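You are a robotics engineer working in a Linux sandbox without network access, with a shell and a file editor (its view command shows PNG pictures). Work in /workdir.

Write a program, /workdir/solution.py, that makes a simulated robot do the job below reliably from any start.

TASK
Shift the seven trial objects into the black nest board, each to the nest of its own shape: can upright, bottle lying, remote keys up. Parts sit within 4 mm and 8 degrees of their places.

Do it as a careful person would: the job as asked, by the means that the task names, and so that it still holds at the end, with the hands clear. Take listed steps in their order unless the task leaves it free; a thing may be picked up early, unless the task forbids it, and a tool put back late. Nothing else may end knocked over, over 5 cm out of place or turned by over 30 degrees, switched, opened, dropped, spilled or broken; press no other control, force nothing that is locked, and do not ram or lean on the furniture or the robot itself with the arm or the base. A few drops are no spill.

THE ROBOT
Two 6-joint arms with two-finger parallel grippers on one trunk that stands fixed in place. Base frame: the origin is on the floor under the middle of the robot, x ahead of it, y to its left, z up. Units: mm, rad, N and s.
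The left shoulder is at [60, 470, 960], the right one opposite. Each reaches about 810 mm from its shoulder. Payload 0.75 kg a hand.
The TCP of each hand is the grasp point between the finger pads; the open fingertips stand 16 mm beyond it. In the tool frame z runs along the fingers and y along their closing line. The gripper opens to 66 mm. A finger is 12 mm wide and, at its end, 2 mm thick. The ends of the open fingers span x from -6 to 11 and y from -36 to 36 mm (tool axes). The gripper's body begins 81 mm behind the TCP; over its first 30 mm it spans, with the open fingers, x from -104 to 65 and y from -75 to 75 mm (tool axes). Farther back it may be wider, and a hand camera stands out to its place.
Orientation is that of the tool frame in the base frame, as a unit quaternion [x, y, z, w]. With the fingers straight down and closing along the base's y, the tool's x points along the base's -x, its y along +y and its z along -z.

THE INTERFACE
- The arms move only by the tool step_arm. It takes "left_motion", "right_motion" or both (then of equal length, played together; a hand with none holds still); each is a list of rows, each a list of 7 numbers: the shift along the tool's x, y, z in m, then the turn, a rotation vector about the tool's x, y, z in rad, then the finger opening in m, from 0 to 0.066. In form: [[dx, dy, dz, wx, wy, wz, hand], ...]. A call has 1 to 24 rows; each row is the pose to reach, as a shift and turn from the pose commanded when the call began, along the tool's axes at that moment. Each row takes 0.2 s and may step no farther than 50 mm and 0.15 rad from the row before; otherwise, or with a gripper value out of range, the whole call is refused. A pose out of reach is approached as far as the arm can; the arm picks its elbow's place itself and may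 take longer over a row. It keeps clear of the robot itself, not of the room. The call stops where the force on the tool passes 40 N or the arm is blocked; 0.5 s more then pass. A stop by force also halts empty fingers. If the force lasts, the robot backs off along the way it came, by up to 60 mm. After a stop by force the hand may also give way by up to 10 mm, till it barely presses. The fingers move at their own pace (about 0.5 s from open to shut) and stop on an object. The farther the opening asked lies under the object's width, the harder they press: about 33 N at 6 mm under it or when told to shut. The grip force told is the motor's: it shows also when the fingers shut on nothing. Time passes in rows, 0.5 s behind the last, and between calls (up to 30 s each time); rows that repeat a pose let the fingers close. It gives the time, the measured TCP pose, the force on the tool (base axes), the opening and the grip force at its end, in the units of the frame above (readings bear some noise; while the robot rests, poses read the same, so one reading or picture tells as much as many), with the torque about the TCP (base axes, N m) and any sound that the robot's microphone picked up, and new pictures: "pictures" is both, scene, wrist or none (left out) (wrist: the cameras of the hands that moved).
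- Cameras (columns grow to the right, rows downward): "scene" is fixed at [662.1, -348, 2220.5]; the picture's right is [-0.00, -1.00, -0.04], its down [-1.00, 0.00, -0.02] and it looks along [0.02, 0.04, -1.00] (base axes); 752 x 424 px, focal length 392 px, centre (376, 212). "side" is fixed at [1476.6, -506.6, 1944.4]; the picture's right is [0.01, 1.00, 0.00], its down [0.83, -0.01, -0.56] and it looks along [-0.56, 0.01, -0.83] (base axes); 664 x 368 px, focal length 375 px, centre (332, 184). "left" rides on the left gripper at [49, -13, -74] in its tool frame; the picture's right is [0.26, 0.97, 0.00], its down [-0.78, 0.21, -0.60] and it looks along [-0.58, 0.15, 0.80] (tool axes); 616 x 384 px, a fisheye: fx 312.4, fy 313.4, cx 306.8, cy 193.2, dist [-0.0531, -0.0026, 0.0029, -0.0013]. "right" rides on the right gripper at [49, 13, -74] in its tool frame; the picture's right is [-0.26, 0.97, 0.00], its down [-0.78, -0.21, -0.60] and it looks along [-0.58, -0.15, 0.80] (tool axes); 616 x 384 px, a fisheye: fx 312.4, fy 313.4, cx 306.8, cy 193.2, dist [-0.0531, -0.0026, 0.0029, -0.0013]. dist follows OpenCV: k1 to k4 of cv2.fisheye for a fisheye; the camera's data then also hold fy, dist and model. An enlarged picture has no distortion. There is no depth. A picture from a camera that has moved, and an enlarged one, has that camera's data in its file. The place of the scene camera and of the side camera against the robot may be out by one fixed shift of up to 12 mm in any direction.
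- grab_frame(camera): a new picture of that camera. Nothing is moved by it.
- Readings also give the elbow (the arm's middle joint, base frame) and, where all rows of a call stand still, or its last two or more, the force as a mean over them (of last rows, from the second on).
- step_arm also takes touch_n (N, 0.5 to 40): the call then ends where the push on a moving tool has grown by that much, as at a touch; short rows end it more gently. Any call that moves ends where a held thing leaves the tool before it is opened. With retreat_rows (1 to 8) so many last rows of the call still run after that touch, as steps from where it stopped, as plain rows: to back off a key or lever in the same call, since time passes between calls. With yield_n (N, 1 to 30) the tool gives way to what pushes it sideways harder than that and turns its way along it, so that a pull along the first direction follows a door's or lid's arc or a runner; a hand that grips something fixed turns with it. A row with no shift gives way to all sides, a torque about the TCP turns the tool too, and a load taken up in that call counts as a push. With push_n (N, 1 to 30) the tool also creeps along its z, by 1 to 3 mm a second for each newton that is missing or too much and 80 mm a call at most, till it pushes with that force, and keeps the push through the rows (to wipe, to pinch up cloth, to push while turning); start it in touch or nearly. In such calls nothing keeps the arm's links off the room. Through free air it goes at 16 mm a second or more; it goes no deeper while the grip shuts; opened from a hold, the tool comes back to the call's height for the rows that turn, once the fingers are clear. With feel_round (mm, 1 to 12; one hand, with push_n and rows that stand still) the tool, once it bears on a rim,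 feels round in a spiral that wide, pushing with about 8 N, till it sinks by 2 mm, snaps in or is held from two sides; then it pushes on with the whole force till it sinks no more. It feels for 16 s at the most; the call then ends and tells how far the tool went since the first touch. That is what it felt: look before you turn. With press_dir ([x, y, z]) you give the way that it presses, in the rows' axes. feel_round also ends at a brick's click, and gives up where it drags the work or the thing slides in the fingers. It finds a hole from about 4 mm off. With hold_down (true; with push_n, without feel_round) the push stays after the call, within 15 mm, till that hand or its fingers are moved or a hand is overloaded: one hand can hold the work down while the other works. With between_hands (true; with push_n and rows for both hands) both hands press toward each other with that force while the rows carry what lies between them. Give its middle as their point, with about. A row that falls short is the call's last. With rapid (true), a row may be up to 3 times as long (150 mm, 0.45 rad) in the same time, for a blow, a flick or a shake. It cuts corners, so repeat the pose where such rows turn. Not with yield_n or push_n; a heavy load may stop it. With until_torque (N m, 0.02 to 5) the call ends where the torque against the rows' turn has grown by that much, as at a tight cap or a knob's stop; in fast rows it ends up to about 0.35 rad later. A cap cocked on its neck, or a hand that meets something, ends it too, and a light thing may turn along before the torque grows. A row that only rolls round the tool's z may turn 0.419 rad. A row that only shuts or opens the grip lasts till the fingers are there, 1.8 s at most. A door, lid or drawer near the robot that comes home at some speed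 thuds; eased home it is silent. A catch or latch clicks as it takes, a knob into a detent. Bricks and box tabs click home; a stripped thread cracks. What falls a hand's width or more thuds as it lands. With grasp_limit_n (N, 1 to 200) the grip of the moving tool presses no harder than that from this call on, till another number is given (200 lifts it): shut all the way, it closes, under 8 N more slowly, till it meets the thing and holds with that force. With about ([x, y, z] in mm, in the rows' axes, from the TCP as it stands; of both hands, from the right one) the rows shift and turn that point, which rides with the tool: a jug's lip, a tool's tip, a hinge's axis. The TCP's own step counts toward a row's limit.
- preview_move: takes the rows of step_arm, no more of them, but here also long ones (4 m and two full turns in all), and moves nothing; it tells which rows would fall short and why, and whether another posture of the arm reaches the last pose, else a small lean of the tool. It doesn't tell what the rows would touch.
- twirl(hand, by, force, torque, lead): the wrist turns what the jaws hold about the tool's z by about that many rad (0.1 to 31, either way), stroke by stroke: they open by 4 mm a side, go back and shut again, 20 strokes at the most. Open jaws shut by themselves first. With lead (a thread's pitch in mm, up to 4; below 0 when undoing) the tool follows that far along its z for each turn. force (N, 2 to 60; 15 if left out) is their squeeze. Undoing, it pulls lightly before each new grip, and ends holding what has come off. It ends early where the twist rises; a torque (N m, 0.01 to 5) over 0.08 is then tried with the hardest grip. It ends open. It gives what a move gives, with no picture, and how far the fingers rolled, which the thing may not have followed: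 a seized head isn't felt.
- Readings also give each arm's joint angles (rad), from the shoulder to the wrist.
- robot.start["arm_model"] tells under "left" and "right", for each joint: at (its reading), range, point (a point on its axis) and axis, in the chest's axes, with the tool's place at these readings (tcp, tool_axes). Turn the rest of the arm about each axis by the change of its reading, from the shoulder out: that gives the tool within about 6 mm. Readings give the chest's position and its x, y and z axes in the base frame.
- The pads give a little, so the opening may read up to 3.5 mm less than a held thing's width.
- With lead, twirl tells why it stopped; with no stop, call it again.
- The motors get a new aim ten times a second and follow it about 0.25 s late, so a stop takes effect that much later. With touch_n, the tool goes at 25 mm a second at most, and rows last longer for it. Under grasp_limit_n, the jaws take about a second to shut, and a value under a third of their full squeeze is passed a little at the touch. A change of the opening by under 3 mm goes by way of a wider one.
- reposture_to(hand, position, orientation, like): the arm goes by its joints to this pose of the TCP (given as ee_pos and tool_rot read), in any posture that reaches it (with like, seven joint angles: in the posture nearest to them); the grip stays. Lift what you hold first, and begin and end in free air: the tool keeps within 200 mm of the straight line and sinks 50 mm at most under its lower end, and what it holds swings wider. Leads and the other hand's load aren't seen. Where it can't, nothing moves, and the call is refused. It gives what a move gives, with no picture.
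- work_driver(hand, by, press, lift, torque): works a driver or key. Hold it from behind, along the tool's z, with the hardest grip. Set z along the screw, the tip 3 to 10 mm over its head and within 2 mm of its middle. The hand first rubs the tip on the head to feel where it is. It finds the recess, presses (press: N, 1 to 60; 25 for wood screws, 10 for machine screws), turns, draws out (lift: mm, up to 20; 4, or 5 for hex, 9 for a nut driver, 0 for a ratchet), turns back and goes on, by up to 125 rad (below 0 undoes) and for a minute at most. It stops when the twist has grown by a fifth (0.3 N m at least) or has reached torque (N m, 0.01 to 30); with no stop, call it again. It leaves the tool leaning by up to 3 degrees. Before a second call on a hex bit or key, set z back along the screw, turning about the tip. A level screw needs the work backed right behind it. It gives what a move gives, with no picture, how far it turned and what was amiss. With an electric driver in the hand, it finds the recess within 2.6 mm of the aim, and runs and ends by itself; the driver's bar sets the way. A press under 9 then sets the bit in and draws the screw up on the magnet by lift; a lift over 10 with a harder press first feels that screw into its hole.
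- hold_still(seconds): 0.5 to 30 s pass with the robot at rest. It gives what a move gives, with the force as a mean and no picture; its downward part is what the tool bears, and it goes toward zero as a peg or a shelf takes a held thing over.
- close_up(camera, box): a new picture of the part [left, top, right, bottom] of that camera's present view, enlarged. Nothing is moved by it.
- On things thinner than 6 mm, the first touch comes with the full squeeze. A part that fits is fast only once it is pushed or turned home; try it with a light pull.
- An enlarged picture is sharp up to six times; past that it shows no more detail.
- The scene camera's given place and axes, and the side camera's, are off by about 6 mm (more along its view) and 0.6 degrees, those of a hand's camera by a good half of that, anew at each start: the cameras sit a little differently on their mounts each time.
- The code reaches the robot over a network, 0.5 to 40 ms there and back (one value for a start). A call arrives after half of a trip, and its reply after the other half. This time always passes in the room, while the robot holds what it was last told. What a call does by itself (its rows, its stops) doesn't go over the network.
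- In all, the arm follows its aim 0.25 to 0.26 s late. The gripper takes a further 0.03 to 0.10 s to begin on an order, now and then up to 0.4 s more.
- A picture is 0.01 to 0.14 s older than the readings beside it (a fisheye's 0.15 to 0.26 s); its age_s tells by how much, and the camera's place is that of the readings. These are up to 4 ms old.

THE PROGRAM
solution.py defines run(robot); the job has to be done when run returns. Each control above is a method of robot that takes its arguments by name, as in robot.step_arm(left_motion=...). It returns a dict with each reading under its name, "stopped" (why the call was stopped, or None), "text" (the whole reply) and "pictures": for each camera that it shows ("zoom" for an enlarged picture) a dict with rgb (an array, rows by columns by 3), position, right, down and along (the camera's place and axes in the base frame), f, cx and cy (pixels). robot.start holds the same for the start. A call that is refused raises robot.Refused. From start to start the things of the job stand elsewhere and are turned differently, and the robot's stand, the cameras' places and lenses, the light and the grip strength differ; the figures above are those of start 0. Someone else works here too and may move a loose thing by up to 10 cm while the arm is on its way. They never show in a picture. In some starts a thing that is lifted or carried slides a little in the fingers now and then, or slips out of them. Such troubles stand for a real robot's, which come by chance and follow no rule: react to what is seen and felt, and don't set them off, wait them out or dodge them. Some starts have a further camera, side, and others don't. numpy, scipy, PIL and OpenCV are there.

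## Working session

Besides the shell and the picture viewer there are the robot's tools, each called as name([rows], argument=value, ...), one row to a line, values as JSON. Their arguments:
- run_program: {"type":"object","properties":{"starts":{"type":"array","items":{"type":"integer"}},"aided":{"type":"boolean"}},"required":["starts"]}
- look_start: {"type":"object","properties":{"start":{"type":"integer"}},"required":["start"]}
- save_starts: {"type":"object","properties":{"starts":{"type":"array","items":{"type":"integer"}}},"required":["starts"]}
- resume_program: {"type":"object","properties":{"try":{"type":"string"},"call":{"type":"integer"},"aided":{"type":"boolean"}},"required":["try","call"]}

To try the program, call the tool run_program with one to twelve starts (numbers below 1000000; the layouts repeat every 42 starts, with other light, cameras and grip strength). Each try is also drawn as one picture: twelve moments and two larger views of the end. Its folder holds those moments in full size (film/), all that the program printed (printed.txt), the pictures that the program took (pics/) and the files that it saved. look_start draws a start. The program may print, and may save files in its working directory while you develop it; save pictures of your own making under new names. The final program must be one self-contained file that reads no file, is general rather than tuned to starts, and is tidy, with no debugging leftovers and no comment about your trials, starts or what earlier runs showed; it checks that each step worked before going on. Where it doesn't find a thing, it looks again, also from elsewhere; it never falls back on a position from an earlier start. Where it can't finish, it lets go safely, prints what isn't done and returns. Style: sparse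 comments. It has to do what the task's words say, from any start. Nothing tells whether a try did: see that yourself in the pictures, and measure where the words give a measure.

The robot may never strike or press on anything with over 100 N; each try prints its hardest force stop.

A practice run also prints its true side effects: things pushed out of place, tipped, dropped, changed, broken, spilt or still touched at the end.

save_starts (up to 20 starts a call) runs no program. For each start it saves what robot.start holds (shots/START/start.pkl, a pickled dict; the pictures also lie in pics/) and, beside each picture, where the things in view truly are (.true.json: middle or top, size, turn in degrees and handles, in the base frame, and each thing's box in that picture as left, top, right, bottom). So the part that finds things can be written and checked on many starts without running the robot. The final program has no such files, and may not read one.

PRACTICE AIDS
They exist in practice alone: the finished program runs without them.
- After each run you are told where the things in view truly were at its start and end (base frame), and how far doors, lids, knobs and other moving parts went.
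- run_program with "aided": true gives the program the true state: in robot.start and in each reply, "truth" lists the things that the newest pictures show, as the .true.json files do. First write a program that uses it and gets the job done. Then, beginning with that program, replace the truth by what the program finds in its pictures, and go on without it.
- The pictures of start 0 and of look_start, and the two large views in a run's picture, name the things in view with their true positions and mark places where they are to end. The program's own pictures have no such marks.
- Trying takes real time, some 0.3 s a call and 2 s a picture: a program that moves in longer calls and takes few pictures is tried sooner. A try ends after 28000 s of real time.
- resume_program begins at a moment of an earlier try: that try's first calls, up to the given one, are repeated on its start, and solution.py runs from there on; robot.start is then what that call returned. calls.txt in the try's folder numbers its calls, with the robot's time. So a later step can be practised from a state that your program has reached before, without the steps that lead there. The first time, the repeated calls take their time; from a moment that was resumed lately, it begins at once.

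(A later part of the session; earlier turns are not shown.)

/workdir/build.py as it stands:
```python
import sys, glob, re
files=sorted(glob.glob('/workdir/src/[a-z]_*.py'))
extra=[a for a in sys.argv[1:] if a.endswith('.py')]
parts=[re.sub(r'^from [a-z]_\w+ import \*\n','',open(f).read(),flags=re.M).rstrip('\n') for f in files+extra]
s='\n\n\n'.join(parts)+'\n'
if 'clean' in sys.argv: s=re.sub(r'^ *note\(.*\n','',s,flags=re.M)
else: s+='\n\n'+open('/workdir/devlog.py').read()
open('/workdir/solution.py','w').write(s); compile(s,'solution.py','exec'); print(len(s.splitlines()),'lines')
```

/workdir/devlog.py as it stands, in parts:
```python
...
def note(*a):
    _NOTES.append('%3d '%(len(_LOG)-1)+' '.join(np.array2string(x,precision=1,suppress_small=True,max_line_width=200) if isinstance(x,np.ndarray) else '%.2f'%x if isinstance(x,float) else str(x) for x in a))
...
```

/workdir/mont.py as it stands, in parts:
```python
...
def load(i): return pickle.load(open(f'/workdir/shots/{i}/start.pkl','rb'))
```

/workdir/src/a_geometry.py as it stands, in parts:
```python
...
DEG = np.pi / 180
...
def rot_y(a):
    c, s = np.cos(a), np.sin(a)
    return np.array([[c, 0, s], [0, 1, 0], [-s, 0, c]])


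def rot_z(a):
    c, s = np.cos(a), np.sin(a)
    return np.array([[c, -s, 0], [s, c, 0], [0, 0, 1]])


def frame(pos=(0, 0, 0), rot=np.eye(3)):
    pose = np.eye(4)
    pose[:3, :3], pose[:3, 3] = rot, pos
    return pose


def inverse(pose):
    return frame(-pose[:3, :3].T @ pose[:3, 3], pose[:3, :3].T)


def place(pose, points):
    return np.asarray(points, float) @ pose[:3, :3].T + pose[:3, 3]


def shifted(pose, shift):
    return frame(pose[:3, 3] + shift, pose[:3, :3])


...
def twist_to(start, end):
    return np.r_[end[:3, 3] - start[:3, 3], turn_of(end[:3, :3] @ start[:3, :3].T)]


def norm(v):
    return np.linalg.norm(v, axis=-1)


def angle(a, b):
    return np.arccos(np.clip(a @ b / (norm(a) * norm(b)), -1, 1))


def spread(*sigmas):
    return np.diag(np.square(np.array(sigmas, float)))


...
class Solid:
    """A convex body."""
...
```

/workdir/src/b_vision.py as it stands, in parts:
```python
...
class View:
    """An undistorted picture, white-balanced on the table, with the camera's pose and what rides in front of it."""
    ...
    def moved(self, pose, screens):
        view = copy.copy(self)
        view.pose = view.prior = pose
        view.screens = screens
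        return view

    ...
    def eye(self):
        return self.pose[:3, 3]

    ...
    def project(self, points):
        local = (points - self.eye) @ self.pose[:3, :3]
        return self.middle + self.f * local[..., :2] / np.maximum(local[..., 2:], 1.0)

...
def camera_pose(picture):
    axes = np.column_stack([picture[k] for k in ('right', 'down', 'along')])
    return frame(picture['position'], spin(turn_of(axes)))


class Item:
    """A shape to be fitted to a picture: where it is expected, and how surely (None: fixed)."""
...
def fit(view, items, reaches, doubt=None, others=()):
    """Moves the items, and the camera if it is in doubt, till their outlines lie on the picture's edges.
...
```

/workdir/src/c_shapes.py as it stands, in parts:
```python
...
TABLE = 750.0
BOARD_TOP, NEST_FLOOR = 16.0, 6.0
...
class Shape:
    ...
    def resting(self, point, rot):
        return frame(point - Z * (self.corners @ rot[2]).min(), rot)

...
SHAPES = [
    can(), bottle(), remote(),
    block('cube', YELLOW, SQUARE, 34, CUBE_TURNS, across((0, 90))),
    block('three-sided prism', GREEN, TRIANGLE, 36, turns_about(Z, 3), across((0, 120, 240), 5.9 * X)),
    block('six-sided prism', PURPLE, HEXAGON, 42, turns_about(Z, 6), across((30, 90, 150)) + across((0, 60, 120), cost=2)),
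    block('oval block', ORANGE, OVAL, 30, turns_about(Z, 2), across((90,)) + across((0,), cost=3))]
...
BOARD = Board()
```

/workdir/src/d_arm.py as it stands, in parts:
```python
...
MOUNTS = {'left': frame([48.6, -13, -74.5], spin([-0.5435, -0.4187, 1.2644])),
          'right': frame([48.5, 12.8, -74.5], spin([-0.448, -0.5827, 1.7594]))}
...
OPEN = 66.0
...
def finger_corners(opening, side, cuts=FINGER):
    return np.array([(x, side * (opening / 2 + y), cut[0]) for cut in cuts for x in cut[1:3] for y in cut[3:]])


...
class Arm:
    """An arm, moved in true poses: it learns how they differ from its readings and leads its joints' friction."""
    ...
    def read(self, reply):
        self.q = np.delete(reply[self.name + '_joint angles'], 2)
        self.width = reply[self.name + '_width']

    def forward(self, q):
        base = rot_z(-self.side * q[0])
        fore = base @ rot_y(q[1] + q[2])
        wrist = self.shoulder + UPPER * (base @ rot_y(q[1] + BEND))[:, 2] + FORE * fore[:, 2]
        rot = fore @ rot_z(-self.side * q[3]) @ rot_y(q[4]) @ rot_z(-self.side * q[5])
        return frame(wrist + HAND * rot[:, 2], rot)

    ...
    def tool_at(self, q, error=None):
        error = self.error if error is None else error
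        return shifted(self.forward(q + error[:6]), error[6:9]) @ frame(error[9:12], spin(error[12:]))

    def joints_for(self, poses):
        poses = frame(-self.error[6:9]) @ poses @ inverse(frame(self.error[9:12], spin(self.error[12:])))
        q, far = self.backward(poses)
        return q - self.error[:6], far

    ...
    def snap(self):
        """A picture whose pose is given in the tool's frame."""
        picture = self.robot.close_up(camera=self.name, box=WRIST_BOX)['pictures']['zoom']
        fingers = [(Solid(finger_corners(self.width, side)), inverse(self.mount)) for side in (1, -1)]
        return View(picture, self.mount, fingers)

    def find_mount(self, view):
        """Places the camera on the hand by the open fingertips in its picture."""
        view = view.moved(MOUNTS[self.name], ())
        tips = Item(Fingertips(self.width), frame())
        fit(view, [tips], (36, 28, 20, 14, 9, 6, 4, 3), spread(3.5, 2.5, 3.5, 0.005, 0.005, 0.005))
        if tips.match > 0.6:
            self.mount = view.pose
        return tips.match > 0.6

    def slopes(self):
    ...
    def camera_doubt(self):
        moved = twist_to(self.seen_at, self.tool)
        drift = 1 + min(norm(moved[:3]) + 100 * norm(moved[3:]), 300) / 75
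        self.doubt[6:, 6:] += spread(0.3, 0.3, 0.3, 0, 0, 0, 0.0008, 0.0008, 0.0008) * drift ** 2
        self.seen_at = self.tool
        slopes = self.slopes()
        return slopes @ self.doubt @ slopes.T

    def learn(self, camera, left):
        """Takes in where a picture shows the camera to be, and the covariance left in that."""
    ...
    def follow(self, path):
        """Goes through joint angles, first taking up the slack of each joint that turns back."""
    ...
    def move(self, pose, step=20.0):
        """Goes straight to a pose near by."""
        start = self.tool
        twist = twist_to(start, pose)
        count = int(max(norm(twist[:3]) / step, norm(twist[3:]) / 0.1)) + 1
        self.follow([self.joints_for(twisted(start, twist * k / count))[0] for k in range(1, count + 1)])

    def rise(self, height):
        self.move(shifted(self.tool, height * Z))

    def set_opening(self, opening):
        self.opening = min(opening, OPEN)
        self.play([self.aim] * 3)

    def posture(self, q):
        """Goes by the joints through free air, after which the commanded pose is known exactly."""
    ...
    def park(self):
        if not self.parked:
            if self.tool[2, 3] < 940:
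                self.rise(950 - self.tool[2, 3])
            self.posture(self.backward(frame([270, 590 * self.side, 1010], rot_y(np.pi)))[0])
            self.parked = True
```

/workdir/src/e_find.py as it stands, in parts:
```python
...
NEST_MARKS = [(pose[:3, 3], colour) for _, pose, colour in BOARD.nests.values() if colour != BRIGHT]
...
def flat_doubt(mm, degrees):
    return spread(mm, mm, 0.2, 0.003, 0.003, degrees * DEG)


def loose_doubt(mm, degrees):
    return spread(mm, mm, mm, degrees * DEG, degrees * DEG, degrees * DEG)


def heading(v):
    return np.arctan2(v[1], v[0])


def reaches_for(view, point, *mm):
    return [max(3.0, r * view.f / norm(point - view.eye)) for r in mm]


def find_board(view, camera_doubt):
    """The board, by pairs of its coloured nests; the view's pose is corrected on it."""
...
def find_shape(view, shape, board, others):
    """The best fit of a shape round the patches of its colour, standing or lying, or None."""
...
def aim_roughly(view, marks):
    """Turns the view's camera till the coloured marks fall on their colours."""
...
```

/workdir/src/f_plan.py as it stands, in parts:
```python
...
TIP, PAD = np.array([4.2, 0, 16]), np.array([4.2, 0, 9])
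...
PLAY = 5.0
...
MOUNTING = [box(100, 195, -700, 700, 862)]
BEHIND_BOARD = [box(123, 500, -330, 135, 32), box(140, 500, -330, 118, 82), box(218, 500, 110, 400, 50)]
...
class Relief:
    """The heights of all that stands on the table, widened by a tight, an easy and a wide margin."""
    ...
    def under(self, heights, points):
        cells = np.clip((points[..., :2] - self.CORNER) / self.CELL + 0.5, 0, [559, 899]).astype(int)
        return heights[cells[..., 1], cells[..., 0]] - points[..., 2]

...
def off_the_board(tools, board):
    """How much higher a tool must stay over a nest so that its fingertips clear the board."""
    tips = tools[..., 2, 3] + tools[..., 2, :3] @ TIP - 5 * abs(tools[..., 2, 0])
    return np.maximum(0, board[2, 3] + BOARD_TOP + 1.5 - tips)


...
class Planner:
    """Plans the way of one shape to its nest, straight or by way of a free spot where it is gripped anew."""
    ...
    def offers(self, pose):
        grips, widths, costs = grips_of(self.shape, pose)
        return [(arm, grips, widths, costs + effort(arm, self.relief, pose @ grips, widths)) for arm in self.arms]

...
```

```bash
cd /workdir && (python3 t_plan.py "range(5,42)" > plan_all.txt 2>&1 &) ; cat > src/g_job.py <<'E'
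from f_plan import *
# ---------------------------------------------------------------- the job

REACHED = np.array([(x, y, TABLE) for x in (190, 720) for y in (-500, 330)])
FIXED_DOUBT = spread(8, 8, 10, 0.012, 0.012, 0.012)
HELD_DOUBT = spread(3, 1.2, 3, 2.5 * DEG, 6 * DEG, 3 * DEG)


class Setback(Exception):
    """Something is not as expected; the table has to be looked over again."""


class Thing:
    def __init__(self, shape):
        self.shape, self.name = shape, shape.name
        self.pose = self.doubt = None
        self.seated, self.tries = False, 0


class Job:
    def __init__(self, robot):
        self.robot = robot
        self.arms = [Arm(robot, 'left'), Arm(robot, 'right')]
        self.things = [Thing(shape) for shape in SHAPES]
        self.board, self.cameras = None, {}
        self.arm = self.load = self.grip = None

    # -- what is where

    def standing(self, but=None):
        return [t for t in self.things if t.pose is not None and t is not self.load and t is not but]

    def relief(self, but=None):
        fixed = [place(self.board, body) for body in BEHIND_BOARD + [BOARD.corners]]
        return Relief(MOUNTING + fixed + [place(t.pose, t.shape.corners) for t in self.standing(but)])

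    def scenery(self, but=None):
        return [Item(BOARD, self.board)] + [Item(t.shape, t.pose, t.doubt) for t in self.standing(but)]

    def misfit(self, thing):
        """How far a thing is from lying in its nest: shift and turn."""
        nest = self.board @ BOARD.nests[thing.name][1] @ thing.shape.resting(0 * Z, np.eye(3))
        turn = min(norm(twist_to(nest @ turn, thing.pose)[3:]) for turn in thing.shape.turns)
        return norm(nest[:3, 3] - thing.pose[:3, 3]), angle(thing.pose[:3, 2], Z) if thing.name == 'can' else turn

    def fixed_view(self, camera, area):
        picture = self.robot.start['pictures'][camera]
        whole = View(picture, self.cameras.get(camera, camera_pose(picture)))
        flat = np.clip(whole.project(np.r_[area, area + 60 * Z]), 0, whole.size)
        low, high = flat.min(0), flat.max(0)
        if (high - low).min() < 20:
            return whole
        zoom = self.robot.close_up(camera=camera, box=[int(v) for v in (*low, *high)])
        return View(zoom['pictures']['zoom'], whole.pose)

    def search(self, view, things):
        """Looks for things in a view and returns those that it does not show."""
        missing = []
        for thing in things:
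            others, item = self.scenery(thing), None
            if thing.pose is not None:
                item = Item(thing.shape, thing.pose, thing.doubt)
                fit(view, [item], reaches_for(view, thing.pose[:3, 3], 3, 2), others=others)
                if item.match > 0.6 and item.seen > 15:
                    continue
            item = find_shape(view, thing.shape, self.board, others)
            if item:
                flat = item.doubt[2, 2] < 1
                thing.pose, thing.doubt, thing.seated = item.pose, flat_doubt(2, 3) if flat else loose_doubt(5, 10), False
                note('found', thing.name, item.match, place(inverse(self.board), item.pose[:3, 3]), flat)
            else:
                missing.append(thing)
        return missing

    def survey(self):
        """Finds the board and all things, with the fixed cameras and then, if need be, from the hands."""
        for arm in sorted(self.arms, key=lambda arm: arm is not self.arm):
            arm.park()
        missing = [thing for thing in self.things if thing is not self.load]
        for camera in [name for name in ('scene', 'side') if name in self.robot.start['pictures']]:
            if missing and camera not in self.cameras:
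                view = self.fixed_view(camera, REACHED)
                board, _ = find_board(view, FIXED_DOUBT)
                if board is not None:
                    self.board = board if self.board is None else self.board
                    self.cameras[camera] = self.board @ inverse(board) @ view.pose
                    note('board', camera, board[:3, 3], heading(board[:3, 0]) / DEG)
            if missing and camera in self.cameras:
                area = np.array([(x, y, 0) for x in (-120, 240) for y in (-165, 420)])
                missing = self.search(self.fixed_view(camera, place(self.board, area)), missing)
        for thing in missing:
            if not thing.seated:
                thing.pose = None
        missing = [thing for thing in missing if thing.pose is None]
        for side, x, y in ((1, 380, -200), (0, 400, 120), (1, 440, -60), (0, 500, 170), (1, 330, -330)):
            if missing:
                view = self.overview(self.arms[side], np.array([x, y, TABLE]))
                missing = self.search(view, missing) if view else missing
        note('missing', [thing.name for thing in missing])

    def overview(self, arm, point):
        """Looks at a point of the table from high up; on first use this calibrates the arm."""
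        for other in self.arms:
            if other is not arm:
                other.park()
        self.arm = arm
        way = (point - arm.shoulder) * [1, 1, 0]
        rot = rot_z(heading(way)) @ rot_y(np.pi - 8 * DEG)
        pose = frame(np.r_[(point - 45 * way / norm(way))[:2], TABLE + 190], rot)
        if arm.tool[2, 3] < TABLE + 170:
            arm.rise(TABLE + 190 - arm.tool[2, 3])
        arm.set_opening(OPEN)
        arm.sweep(arm.joints_for(pose)[0])
        view = arm.snap()
        arm.calibrated = arm.calibrated or arm.find_mount(view)
        if self.board is None:
            view = arm.placed(view)
            self.board, left = find_board(view, arm.camera_doubt())
            return None if self.board is None else view
        return self.locate(arm, view, True)[0]

    def locate(self, arm, view, roughly=False):
        """Fits the board and the things to a hand's picture; corrects the arm and the things by it."""
        things, doubt = self.standing(), arm.camera_doubt()
        held = [(self.load.shape.solid, inverse(self.grip @ arm.mount))] if self.load else []
        for rough in [True] if roughly else [False, True]:
            view, items = arm.placed(view, held), self.scenery()
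            if rough:
                marks = [(place(self.board, point), colour) for point, colour in NEST_MARKS]
                aim_roughly(view, marks + [(t.pose[:3, 3], t.shape.colour) for t in things if t.name != 'remote'])
                fixed = [Item(item.shape, item.pose) for item in items]
                doubt = doubt + spread(2, 2, 2, 0.01, 0.01, 0.01)
                fit(view, fixed, (36, 28, 20, 14), doubt)
            fit(view, items, (14, 10, 6), doubt)
            good = [item for item in items if item.seen > 15 and item.match > 0.45]
            matched = sum(item.seen * item.match for item in good)
            if matched > max(60, 0.35 * sum(item.seen for item in items)):
                break
        else:
            note('not located', arm.name, [(item.seen, round(item.match, 2)) for item in items])
            return None, {}
        left = fit(view, good, (5, 4, 3), doubt, [item for item in items if item not in good])
        before = arm.tool
        arm.learn(view.pose, left)
        note('located', arm.name, rough, twist_to(before, arm.tool) * [1, 1, 1, 1 / DEG, 1 / DEG, 1 / DEG], *['%s %d/%.2f' % (getattr(m.shape, 'name', 'board')[:3], m.seen, m.match) for m in items if m.seen > 15])
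        for thing, item in zip(things, items[1:]):
            if item in good:
                thing.pose, thing.doubt = item.pose, 0.5 * (item.error + item.doubt)
                thing.doubt = thing.doubt + flat_doubt(0.3, 0.3) / 4
        return view, dict(zip(things, items[1:]))

    def prepare(self, arm):
        for other in self.arms:
            if other is not arm:
                other.park()
        self.arm = arm
        for spot in ((0, 170), (-20, 100), (20, 250), (-40, 30)):
            if arm.calibrated and arm.doubt[4, 4] < 0.02 ** 2:
                break
            self.overview(arm, place(self.board, [spot[0], spot[1] + 40 * arm.side, 0]))
        else:
            raise Setback('the hand camera does not recognise the table')
        if not arm.synced:
            arm.rise(max(0, TABLE + 170 - arm.tool[2, 3]))
            arm.posture(arm.q)

    # -- carrying

    def sunk(self, relief, poses):
        """How deep the hand or its load would be in something, with a wide margin."""
        depth = relief.sunk(relief.wide, poses, max(self.arm.opening, self.arm.width)).max()
        if self.load:
            corners = place(inverse(self.grip), self.load.shape.corners)
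            points = np.vstack([corners * k + corners.mean(0) * (1 - k) for k in (1, 0.5)])
            depth = max(depth, max(relief.under(relief.wide, place(pose, points)).max() for pose in poses))
        return depth

    def travel(self, pose):
        """Goes up, across as low as is safe, and down to a pose."""
        arm, relief = self.arm, self.relief()
        start = arm.tool
        level = min(start[2, 3], pose[2, 3])
        for _ in range(4):
            ends = [shifted(end, max(0, level - end[2, 3]) * Z) for end in (start, pose)]
            joints = np.linspace(*(arm.joints_for(end)[0] for end in ends), 30)
            lack = self.sunk(relief, np.array([arm.tool_at(q) for q in joints])) + 14
            if lack < 1:
                break
            level += lack
        if ends[0][2, 3] > start[2, 3] + 3:
            arm.move(ends[0])
        arm.sweep(joints[-1])
        arm.move(pose)

    def sight(self, thing):
        """Takes a hand's picture and makes sure of a thing's pose in it."""
        view, items = self.locate(self.arm, self.arm.snap())
        if view is None:
            raise Setback('the table does not look as expected')
        item = items[thing]
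        if item.match < 0.7:
            looser = Item(thing.shape, item.prior, loose_doubt(6, 10))
            fit(view, [looser], (30, 22, 16, 11, 7, 4, 3), others=self.scenery(thing))
            note('looser', thing.name, looser.seen, looser.match, twist_to(item.prior, looser.pose) * [1, 1, 1, 1 / DEG, 1 / DEG, 1 / DEG])
            if looser.match > item.match + 0.1:
                item = looser
                thing.pose, thing.doubt = item.pose, loose_doubt(1.5, 2)
        if item.match < 0.5 or item.seen < 20:
            thing.pose, thing.seated = None, False
            raise Setback('the %s is not where it was' % thing.name)
        shift, turn = self.misfit(thing)
        thing.seated = shift < 3.2 and turn < 6 * DEG
        note('sighted', thing.name, thing.pose[:3, 3], heading(thing.pose[:3, 0]) / DEG, shift, turn / DEG)

    def pick(self, thing, plan):
        """Takes a thing up; returns early if a close look shows that the plan no longer fits."""
        arm, planned = plan.arm, thing.pose
        self.prepare(arm)
        relief, grasp = self.relief(thing), (thing.pose @ plan.grip)[None]
        play = next((play for play in (11, 8) if relief.sunk(relief.easy, grasp, plan.width + 2 * play)[0] <= 0), PLAY)
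        arm.opening = min(OPEN, plan.width + 2 * play)
        for clear in (40, 6):
            grasp = thing.pose @ plan.grip
            above = place(thing.pose, thing.shape.corners)[:, 2].max() + clear - place(grasp, TIP)[2]
            if clear > 10:
                self.travel(shifted(grasp, max(above, self.sunk(self.relief(), grasp[None]) + 14) * Z))
            else:
                arm.move(shifted(grasp, above * Z), 12)
            self.sight(thing)
            change = twist_to(planned, thing.pose)
            if thing.seated or norm(change[:3]) > 6 or norm(change[3:]) > 8 * DEG:
                return
        grasp = thing.pose @ plan.grip
        arm.move(shifted(grasp, 0.5 * above * Z), 8)
        arm.move(grasp, 8)
        note('grasp', twist_to(grasp, arm.tool) * [1, 1, 1, 1 / DEG, 1 / DEG, 1 / DEG])
        arm.set_opening(0)
        note('width', arm.width, plan.width)
        if not -5 < arm.width - plan.width < 3:
            self.release(plan.width + 2 * play)
            raise Setback('the %s is not gripped well' % thing.name)
        self.load, self.grip = thing, inverse(thing.pose) @ arm.tool
        self.grip[:3, 3] += self.grip[:3, 1] * ((plan.grip[:3, 3] - self.grip[:3, 3]) @ self.grip[:3, 1])
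        self.play, self.held_width = play, arm.width
        arm.rise(25)
        self.check_load(arm.snap())

    def check_load(self, view):
        """Measures how the load sits in the fingers."""
        if self.arm.width < self.held_width - 6:
            raise Setback('the %s has slipped out' % self.load.name)
        item = Item(self.load.shape, inverse(self.grip), HELD_DOUBT)
        fit(view, [item], (20, 14, 10, 7, 5, 4, 3))
        note('held', self.load.name, item.seen, item.match, twist_to(item.prior, item.pose) * [1, 1, 1, 1 / DEG, 1 / DEG, 1 / DEG], self.arm.width)
        if item.match > 0.4:
            self.grip = inverse(item.pose)

    def put(self, plan):
        """Lowers the load onto its goal, aiming by the hand's camera, and lets go."""
        arm, thing = self.arm, self.load
        rim = BOARD_TOP - NEST_FLOOR if plan.to_nest else 0

        def aim(height):
            tool = plan.goal @ self.grip
            return shifted(tool, max(height, off_the_board(tool, self.board) * plan.to_nest) * Z)

        self.travel(aim(max(rim + 22, self.sunk(self.relief(), aim(0)[None]) * 0 + 0)))
        for height in (rim + 7, rim + 2.5):
            view = arm.snap()
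            self.check_load(view)
            self.locate(arm, view)
            arm.move(aim(height), 6)
            note('aim', height, twist_to(aim(height), arm.tool) * [1, 1, 1, 1 / DEG, 1 / DEG, 1 / DEG])
        for height in (4.5, 0.5)[not plan.to_nest:]:
            arm.move(aim(height), 4)
            note('down', height, twist_to(aim(height), arm.tool) * [1, 1, 1, 1 / DEG, 1 / DEG, 1 / DEG])
        relief = self.relief()
        play = next((play for play in (8, 6) if relief.sunk(relief.tight, arm.tool[None], plan.width + 2 * play + 3)[0] <= 2), PLAY)
        thing.pose, thing.doubt = plan.goal, flat_doubt(1, 1.5) + loose_doubt(0.7, 1)
        self.release(plan.width + 2 * play)
        self.sight(thing)

    def release(self, opening):
        arm = self.arm
        arm.set_opening(opening)
        self.load = None
        arm.move(shifted(arm.tool, 50 * Z), 10)

    # -- order of work

    def planner(self, thing):
        return Planner(thing.shape, self.arms, self.board, self.relief(thing))

    def choose(self):
        """The thing to move next and its plan: the easiest, but the tall can as early as may be."""
        best, lowest = (None, None), np.inf
        for thing in self.standing():
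            if not thing.seated:
                extra = thing.tries - 5 * (thing.name == 'can')
                planner = self.planner(thing)
                plan = planner.best(planner.offers(thing.pose), within=lowest - extra)
                if plan.cost + extra < lowest:
                    best, lowest = (thing, plan), plan.cost + extra
        return best

    def step(self):
        thing, plan = self.choose()
        if thing is None:
            return False
        note('PLAN', thing.name, plan.arm.name, plan.cost, plan.to_nest, np.arcsin((thing.pose @ plan.grip)[2, 0]) / DEG)
        self.pick(thing, plan)
        if self.load:
            self.put(plan)
        return True

    def recover(self):
        arm = self.arm
        if self.load:
            self.load.pose = None
            self.release(OPEN)
        self.survey()

    def run(self):
        self.survey()
        for _ in range(25):
            try:
                if self.board is None or not self.step():
                    break
            except (Setback, Stopped) as trouble:
                note('TROUBLE', trouble)
                self.recover()
        for arm in sorted(self.arms, key=lambda arm: arm is not self.arm):
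            arm.park()
        left = [thing.name for thing in self.things if not thing.seated]
        print('Not in their nests: ' + ', '.join(left) if left else 'All seven objects are in their nests.')


def run(robot):
    Job(robot).run()
E
python3 - <<'E'
p='src/d_arm.py'; s=open(p).read()
s=s.replace('''    def find_mount(self, view):''','''    def placed(self, view, screens=()):
        """The same picture with its pose in the base frame."""
        fingers = [(Solid(finger_corners(self.width, side)), inverse(self.mount)) for side in (1, -1)]
        return view.moved(self.tool @ self.mount, fingers + list(screens))

    def find_mount(self, view):''')
s=s.replace('''            self.mount = view.pose
''','''            self.mount = view.pose
        note('mount', self.name, tips.seen, tips.match, twist_to(MOUNTS[self.name], view.pose) * [1, 1, 1, 1 / DEG, 1 / DEG, 1 / DEG])
''')
s=s.replace('''    def rise(self, height):''','''    def sweep(self, q):
        """Goes to far joint angles, all joints moving evenly."""
        far = norm(self.forward(q)[:3, 3] - self.forward(self.q)[:3, 3])
        self.follow(list(np.linspace(self.q, q, int(max(far / 25, abs(q - self.q).max() / 0.1)) + 2)[1:]))

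    def rise(self, height):''')
open(p,'w').write(s)
E
python3 build.py; sleep 1; cat plan_all.txt
```

```text
1352 lines
```

run_program(starts=[2], aided=true)

```text
start 2: the program ran to its end; ended at 716 s after 370 calls; force stops 0; side effects: none; picture: runs/012_start2/film.png
truly, at the start (base frame, mm): mini can middle [324.0, 62.0, 794.0], turned -54.0 degrees; mini bottle middle [375.0, 142.0, 768.0], turned 178.0 degrees; mini remote middle [501.0, 139.0, 759.0], turned -172.0 degrees; wooden cube middle [408.0, -20.0, 767.0], turned 88.0 degrees; three-sided prism middle [452.0, 40.0, 768.0], turned -121.0 degrees; six-sided prism middle [341.0, -20.0, 771.0], turned -109.0 degrees; oval block middle [541.0, -18.0, 765.0], turned 146.0 degrees; wooden peg middle [543.0, -120.0, 793.0], turned -90.0 degrees; peg board middle [545.0, -180.0, 764.0], turned -88.0 degrees; wooden peg middle [610.0, -178.0, 785.0], turned -90.0 degrees; turntable run button middle [638.0, -55.0, 790.0], slid to -0.0 (shut 0.0, open 2.0); wooden peg middle [617.0, -238.0, 785.0], turned -90.0 degrees
truly, at the end (base frame, mm): mini can middle [339.0, -337.0, 800.0], turned -83.0 degrees; mini bottle middle [364.0, 0.0, 768.0], turned -163.0 degrees; mini remote middle [433.0, -296.0, 765.0], turned -90.0 degrees; wooden cube middle [338.0, -273.0, 773.0], turned -90.0 degrees; three-sided prism middle [339.0, -216.0, 774.0], turned -90.0 degrees; six-sided prism middle [332.0, -163.0, 780.0], turned -68.0 degrees; oval block middle [338.0, -109.0, 776.0], turned -89.0 degrees; tennis ball middle [536.0, -436.0, 787.0], turned -80.0 degrees; small grey tray middle [536.0, -436.0, 761.0], turned -80.0 degrees
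truly, parts that move: turntable run button slides from 0 (shut) to 2 (open) mm: -0 at the start, -0 to -0 on the way, -0 at the end; turntable platter turns from 0 (shut) to 360 (open) degrees: 0 at the start, 0 to 0 on the way, 0 at the end
Not in their nests: bottle, six-sided prism, oval block
```

```bash
cd /workdir && tr -s ' ' < runs/012_start2/notes.txt | sed 's/\[ /[/g' | cut -c1-170 | head -150; cat plan_all.txt | head -12
```

```text
 3 board scene [360.6 -208.1 750. ] -0.21
 4 found remote 1.00 [118.8 359. 9.5] True
 4 found cube 1.00 [26.3 200.1 17. ] True
 4 found three-sided prism 0.86 [65. 262.8 18. ] True
 4 found six-sided prism 1.00 [-41.7 200. 21. ] True
 4 found oval block 1.00 [159.1 202.4 15. ] True
 8 mount right 122 0.96 [1.7 4. 1.2 0. 0.1 -0.2]
 8 located right True [-22.1 14.5 0.7 -0.1 -0.8 1.2] boa 549/0.99 ova 35/0.91
 8 found bottle 0.56 [320. 56.5 17.6] True
 12 mount left 110 0.97 [5.5 -1.7 -4.8 -0. -0. 0. ]
 12 located left True [-22.2 9.9 2.2 -0.7 0.1 -2.9] boa 25/1.00 bot 55/0.58 rem 98/1.00 thr 40/0.97 six 21/0.19 ova 44/0.95
 12 found can 0.72 [-58.5 281.6 44. ] True
 12 missing []
 12 PLAN can right 0.39 True -12.00
 17 located right False [2.8 0.2 1.6 -0. 0.2 0. ] can 194/0.77 rem 110/1.00 cub 68/1.00 thr 39/0.85 six 100/0.84 ova 50/0.98
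 17 sighted can [302.6 74.6 794. ] -136.23 398.76 0.04
 19 located right False [0.7 -0.4 0.1 0. 0. 0. ] can 216/0.81 rem 101/0.99 cub 59/1.00 thr 22/0.77 six 106/0.91 ova 21/1.00
 19 sighted can [302.2 74.6 794. ] -136.79 398.82 0.10
 21 grasp [-0.2 0.9 1.4 0.2 0.2 -0.2]
 22 width 48.90 49.29
 24 held can 230 0.69 [-1. 0.2 -0.3 -0.3 -1.4 -0.4] 48.90
 28 held can 232 0.68 [1.6 -0.2 -0.8 0.5 1.7 0.2] 48.90
 28 located right False [0.7 -0.5 -0.1 -0.1 0.4 -0.1] boa 206/0.99 bot 91/0.40
 29 aim 17.00 [-0.6 -0.5 -0.3 -0.1 0.3 -0.1]
 30 held can 231 0.72 [-0.1 -0. 0.1 -0. -0.1 0.2] 48.90
 30 located right False [0.1 0.3 -0.4 -0. 0. -0. ] boa 198/0.98 bot 93/0.34
 31 aim 12.50 [-0.3 0.1 -0.9 0.1 -0.1 0.6]
 32 down 4.50 [-0.3 -0.4 1. 0.3 -0. -0.4]
 33 down 0.50 [0.4 -0.3 0.3 0. -0.1 -0.5]
 36 located right False [-0.7 -0.1 0.1 -0.1 -0.2 0. ] boa 295/0.99 can 199/0.86 bot 89/0.47
 36 sighted can [314.7 -324.6 800.4] -165.20 1.69 3.69
 36 PLAN six-sided prism right 0.00 True 0.00
 39 located right False [0.8 0.2 -1.7 0.4 -0.1 0. ] boa 257/0.90 rem 122/0.98 cub 46/1.00 thr 78/0.95 six 58/0.78
 39 sighted six-sided prism [320. -8.2 770.9] -138.22 139.87 18.01
 41 located right False [-0. 0. 0.9 0. 0. -0. ] boa 179/0.94 rem 125/0.97 cub 41/0.98 thr 84/0.95 six 70/0.79
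 41 sighted six-sided prism [320.1 -8.1 770.8] -138.30 139.94 18.09
 43 grasp [0.2 -0.2 -0.8 0. 0. 0. ]
 44 width 33.60 34.64
 46 held six-sided prism 68 0.94 [-0.9 -0.3 0.1 0.1 -0.4 0.2] 33.60
 50 held six-sided prism 68 0.66 [0.3 0.1 -0.2 -0.3 0.4 0.2] 33.60
 50 located right False [-0. 0.4 0.1 0.2 -0. -0. ] boa 424/0.97 cub 34/1.00 thr 29/1.00 ova 28/0.93
 51 aim 17.00 [-0.8 0.7 0.1 -0.1 -0. -0.3]
 52 held six-sided prism 85 0.75 [3.2 0.1 -2.9 2.2 4.5 -0. ] 33.60
 52 located right False [-0.6 0.2 0.2 0. 0. -0. ] boa 352/0.98 cub 43/0.86 thr 20/1.00 ova 20/1.00
 53 aim 12.50 [-0.3 0.6 0.7 0.1 -0.2 0. ]
 54 down 4.50 [0.8 1.1 7.2 0.6 -0.5 -0.3]
 55 down 0.50 [2.6 3.2 10.6 1.1 -0.9 -0.4]
 58 located right False [0.1 -0.5 -0.6 -0.1 -0. -0.1] boa 444/0.93 rem 112/0.81 cub 72/0.88 thr 36/1.00 six 46/0.41 ova 45/0.93
 58 looser six-sided prism 58 0.62 [2. -1. -7.6 -7.6 -6.8 3.9]
 58 sighted six-sided prism [318.8 -148.9 769.4] -116.59 7.95 10.91
 58 PLAN six-sided prism right 0.10 True 6.00
 61 located right False [-1. -0.1 -0. 0.2 -0.2 0.1] boa 608/0.92 six 57/0.37
 61 looser six-sided prism 40 0.38 [-1.1 1. 1.6 10.2 5.2 -0.1]
 61 TROUBLE the six-sided prism is not where it was
 64 found bottle 0.73 [-28. 363.7 17.6] True
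 64 found cube 1.00 [26.1 200.2 17. ] True
 64 found three-sided prism 0.59 [55. 269. 11.8] True
 64 found six-sided prism 0.96 [-50.6 57.2 29.9] False
 64 found oval block 1.00 [159.1 202.4 15. ] True
 65 missing []
 65 PLAN cube right 0.27 True -6.00
 69 located right False [0.5 -0.9 0. 0.1 -0. -0. ] boa 197/0.85 bot 57/0.72 rem 118/0.94 cub 70/0.99 thr 83/0.24 ova 63/0.98
 69 sighted cube [387.4 -8.1 766.9] -91.97 261.71 1.76
 71 located right False [-0. -0.1 -0.4 -0.1 0. -0. ] bot 60/0.77 rem 117/0.91 cub 82/1.00 thr 71/0.17 ova 32/1.00
 71 sighted cube [387.5 -7.8 766.9] -92.06 261.97 1.85
 73 grasp [0. 0.8 -0.3 -0.1 0.2 0. ]
 74 width 32.30 34.00
 76 held cube 66 0.97 [-0.1 -0.2 0.5 0.3 -0.1 0.4] 32.30
 81 held cube 66 0.65 [0.1 -0.2 -0.4 -0. 0.6 1.7] 32.30
 81 located right False [0.6 0.6 0.5 -0. 0.5 -0. ] boa 320/0.90 can 128/0.73
 82 aim 17.00 [-0.6 -0.7 -0.5 -0.2 0.1 -0.3]
 83 held cube 73 0.56 [4. 1.3 0.4 0. 9.4 0.2] 32.30
 83 located right False [0.3 0.4 0.7 0. 0. 0. ] boa 304/0.91 can 101/0.86
 84 aim 12.50 [0.3 -0.5 -0.4 -0.2 0.1 -0.1]
 85 down 4.50 [2.5 1.9 1.7 0. -0.4 0.2]
 86 down 0.50 [2. 3. 3.9 0.6 -0.6 0.1]
 89 located right False [-0.7 -0.9 -0.6 -0.1 0.1 -0. ] boa 314/0.93 can 210/0.79 cub 60/0.53
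 89 looser cube 49 0.96 [-0.6 1.6 4.1 -13.4 1.5 0. ]
 89 sighted cube [315.7 -258.4 777.1] 89.97 4.45 13.48
 89 PLAN cube right 0.28 True -6.00
 92 located right False [0.6 -0.1 -0.2 0. -0. -0. ] boa 250/0.94 can 205/0.74 cub 41/1.00 six 29/0.72
 92 sighted cube [315.8 -257.7 777.8] 89.70 5.34 13.77
 94 located right False [0.3 0.6 0.6 -0. -0.1 0. ] boa 269/0.93 can 217/0.71 cub 50/0.96 six 23/0.57
 94 sighted cube [316. -257.5 778.2] 88.96 5.70 13.31
 96 grasp [0.1 0.8 -0.2 0. -0.1 -0.1]
 97 width 33.00 34.00
 98 TROUBLE stopped in row 5 (right hand): the held thing left the tool; the commanded pose is now the measured one
103 found cube 1.00 [-42.6 -53.1 29.6] False
103 found three-sided prism 0.59 [55. 269. 11.8] True
103 found oval block 1.00 [159.1 202.4 15. ] True
104 missing []
104 PLAN cube right 0.19 True 0.00
107 located right False [-1.3 -0.1 -0.7 -0. 0.3 -0.1] boa 372/0.97 can 158/0.80 bot 40/0.60 cub 52/1.00 thr 38/0.29 six 85/1.00
107 sighted cube [316.1 -261.5 773.6] -0.11 1.72 0.50
107 PLAN bottle left 3.11 False 0.00
112 located left False [0.6 2.5 -0.7 -0.3 0.1 -0. ] bot 159/0.54 rem 129/0.98
112 looser bottle 139 0.54 [5.8 -0. -8.5 5.6 -10.4 0.5]
112 sighted bottle [333.9 155.6 767.7] 177.45 299.04 92.34
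114 located left False [0.4 -0.1 0.2 -0. -0.1 0. ] bot 187/0.49 rem 132/0.95
114 looser bottle 166 0.51 [5.9 1.5 -8.7 -8.9 -8.2 -2.3]
114 TROUBLE the bottle is not where it was
117 found three-sided prism 0.59 [55. 269. 11.8] True
117 found oval block 1.00 [159.1 202.4 15. ] True
121 located right True [0.4 -0.1 0.6 -0.1 -0.1 0. ] boa 372/0.95 can 198/0.79 cub 34/1.00 six 74/0.96 ova 35/0.94
121 found bottle 0.60 [308.8 69.7 17.6] True
121 missing []
121 PLAN remote left 3.63 False -0.00
126 located left False [0.4 1.7 -0.2 -0.1 0.1 -0. ] rem 177/1.00 thr 100/0.09
126 sighted remote [480.7 151.1 759.7] -172.51 440.05 82.30
128 located left False [-0.3 -0.1 -0.3 -0.1 0.1 -0. ] rem 191/0.99 thr 83/0.07
128 sighted remote [481. 151.3 759.7] -172.51 440.26 82.30
130 grasp [0.5 0.8 1.9 -0. -0.1 0.2]
131 width 31.40 32.47
133 held remote 173 1.00 [-1.4 0.2 -0.5 -0.5 -0.3 0.1] 31.40
137 held remote 173 0.99 [0.1 -0. -0.1 0.2 0.1 -0.1] 31.40
137 located left False [-0. -0.6 -0.3 -0.1 -0. -0.1] boa 98/0.96 thr 40/0.15
138 aim 7 [-0.7 1. 0.7 -0. 0.3 0.2]
139 held remote 173 1.00 [-0.1 0. 0.1 -0. -0.1 0. ] 31.40
139 located left False [0.3 0.3 -0.6 -0. -0. -0. ] boa 64/1.00 thr 57/0.21
140 aim 2.50 [-1.2 1.2 -2.1 0.4 0.1 -0.2]
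141 down 0.50 [-0.1 -0.2 0.1 -0.1 0.1 0.1]
144 located left False [0.2 -0.1 0.5 0.1 -0.1 0. ] boa 152/0.93 rem 176/1.00 thr 53/0.21 ova 21/1.00
144 sighted remote [321.7 8.6 759.2] -168.43 305.11 78.22
144 PLAN remote right 0.60 True 0.00
150 located right False [-0.1 0.6 -1.3 0.1 0.1 -0. ] boa 137/0.98 rem 181/1.00 thr 40/0.17 ova 56/1.00
150 sighted remote [321.6 8.8 759.3] -168.32 305.23 78.11
152 located right False [0.6 0.4 1.8 0.1 -0.1 -0. ] boa 99/1.00 rem 200/1.00 thr 45/0.24 ova 40/1.00
152 sighted remote [321.7 8.5 758.9] -168.22 304.99 78.01
154 grasp [-0.4 0.6 1.5 0.3 -0.1 -0.1]
155 width 31.60 32.47
157 held remote 175 1.00 [-0.3 -0.2 -1.5 0.4 -0.1 0. ] 31.60
161 held remote 179 0.98 [0.2 -0.1 -0.2 0.1 0.5 0.4] 31.60
161 located right False [-0.7 -1.2 -0.8 -0.1 -0. 0. ] boa 204/0.94 can 45/0.62 cub 22/1.00
162 aim 17.00 [0.5 0.3 -0.1 -0.2 0. 0.1]
163 held remote 179 0.97 [0. -0. 0. 0.1 0.1 0. ] 31.60
163 located right False [0.5 -0.1 0.1 0. -0. -0.1] boa 208/0.90 can 25/0.64
164 aim 12.50 [0.2 0.1 0.5 0.1 0.1 -0.1]
165 down 4.50 [0.2 -0.9 0.1 0.1 0.1 -0. ]
166 down 0.50 [-0.3 -1.2 -0.3 0. 0.1 -0. ]
169 located right False [-0.1 0.2 -0. 0. 0. 0.1] boa 261/0.99 can 122/0.74 rem 141/1.00 cub 36/1.00 thr 28/0.18 ova 35/0.83
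169 sighted remote [411.2 -283.9 765.3] -90.64 1.11 0.54
169 PLAN oval block right 4.95 True -24.00
173 located right False [-0.4 -0.5 -0.8 -0.1 -0. -0. ] thr 54/0.39 ova 75/1.00
173 sighted oval block [520.6 -6.2 764.8] -123.62 220.19 56.60
175 located right False [-0.2 0.2 -0. -0. -0. -0. ] thr 32/0.16 ova 84/0.96
175 sighted oval block [520.7 -6.3 764.8] -123.58 220.28 56.63
177 grasp [-0.6 0.1 0.5 0. 0. 0. ]
178 width 26.70 28.00
180 held oval block 64 0.98 [-0.1 -0.3 1.5 0.5 -1.4 -0.6] 26.70
184 held oval block 65 0.68 [0.3 0.1 -1.2 -0.8 2.4 0.3] 26.70
5 [ 432 -220] 7 can:R-18/1 six:R0/0 thr:R24/1 cub:R-24/2 bot*:L0/3 bot:R-6/0 rem*:L18/5 rem:R0/1 STUCK {'oval block'} 8s
6 [ 332 -220] 7 can:R-6/0 thr:R0/0 six:R0/0 cub:R-12/1 bot*:L0/3 bot:R0/0 rem*:L0/4 rem:R0/1 ova*:L12/4 ova:R0/1 40s
7 [ 432 -170] 7 can:R30/2 six:R-12/0 ova:L24/3 thr*:L0/3 thr:R-6/0 rem*:L0/4 rem:R-6/1 bot*:L0/4 bot:R12/1 cub*:L18/5 cub:R-6/0 18s
8 [ 432 -270] 7 can:R24/1 thr:R0/0 six:R-6/0 ova:R-6/1 cub:R-24/2 bot*:L0/3 bot:R0/0 rem*:L12/4 rem:R0/1 10s
9 [ 432 -320] 7 can:R0/0 six:R0/0 cub:R0/0 bot:R6/0 thr*:L-18/4 thr:R0/0 ova:R-12/4 rem:R42/5 12s
10 [ 332 -170] 7 can:R-6/0 cub:R12/1 thr:R24/1 six:L18/1 bot:L-24/2 ova:R-24/2 rem*:L0/4 rem:R0/1 6s
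11 [ 332 -170] 7 can:R18/2 cub:R-12/1 ova:L-18/1 six:L18/1 thr:L30/2 bot:L-24/3 rem*:L0/4 rem:R0/1 8s
12 [ 382 -270] 7 can:R0/0 six:R0/0 cub:R6/0 thr:R18/1 bot*:L0/3 bot:R0/0 ova:R-30/4 rem*:L-6/4 rem:R0/1 15s
13 [ 382 -120] 7 can:R36/4 six:R-6/0 ova:L0/1 thr:L24/2 bot:L-12/2 cub:R24/2 rem*:L0/4 rem:R-12/1 6s
14 [ 432 -320] 7 can:R0/0 six:R0/0 thr:R-6/0 ova:R0/1 cub:R12/1 bot:R18/1 rem:R-30/4 4s
15 [ 432 -170] 7 can:R-12/0 ova:R0/0 six:R24/2 thr:R-30/3 bot*:L0/4 bot:R12/1 rem*:L-6/4 rem:R-6/1 cub*:L12/4 cub:R6/0 14s
16 [ 432 -270] 7 can:R-6/0 six:R0/0 cub:R0/0 thr:R-18/1 ova:R-24/3 bot*:L0/3 bot:R0/0 rem*:L18/5 rem:R0/1 9s
```

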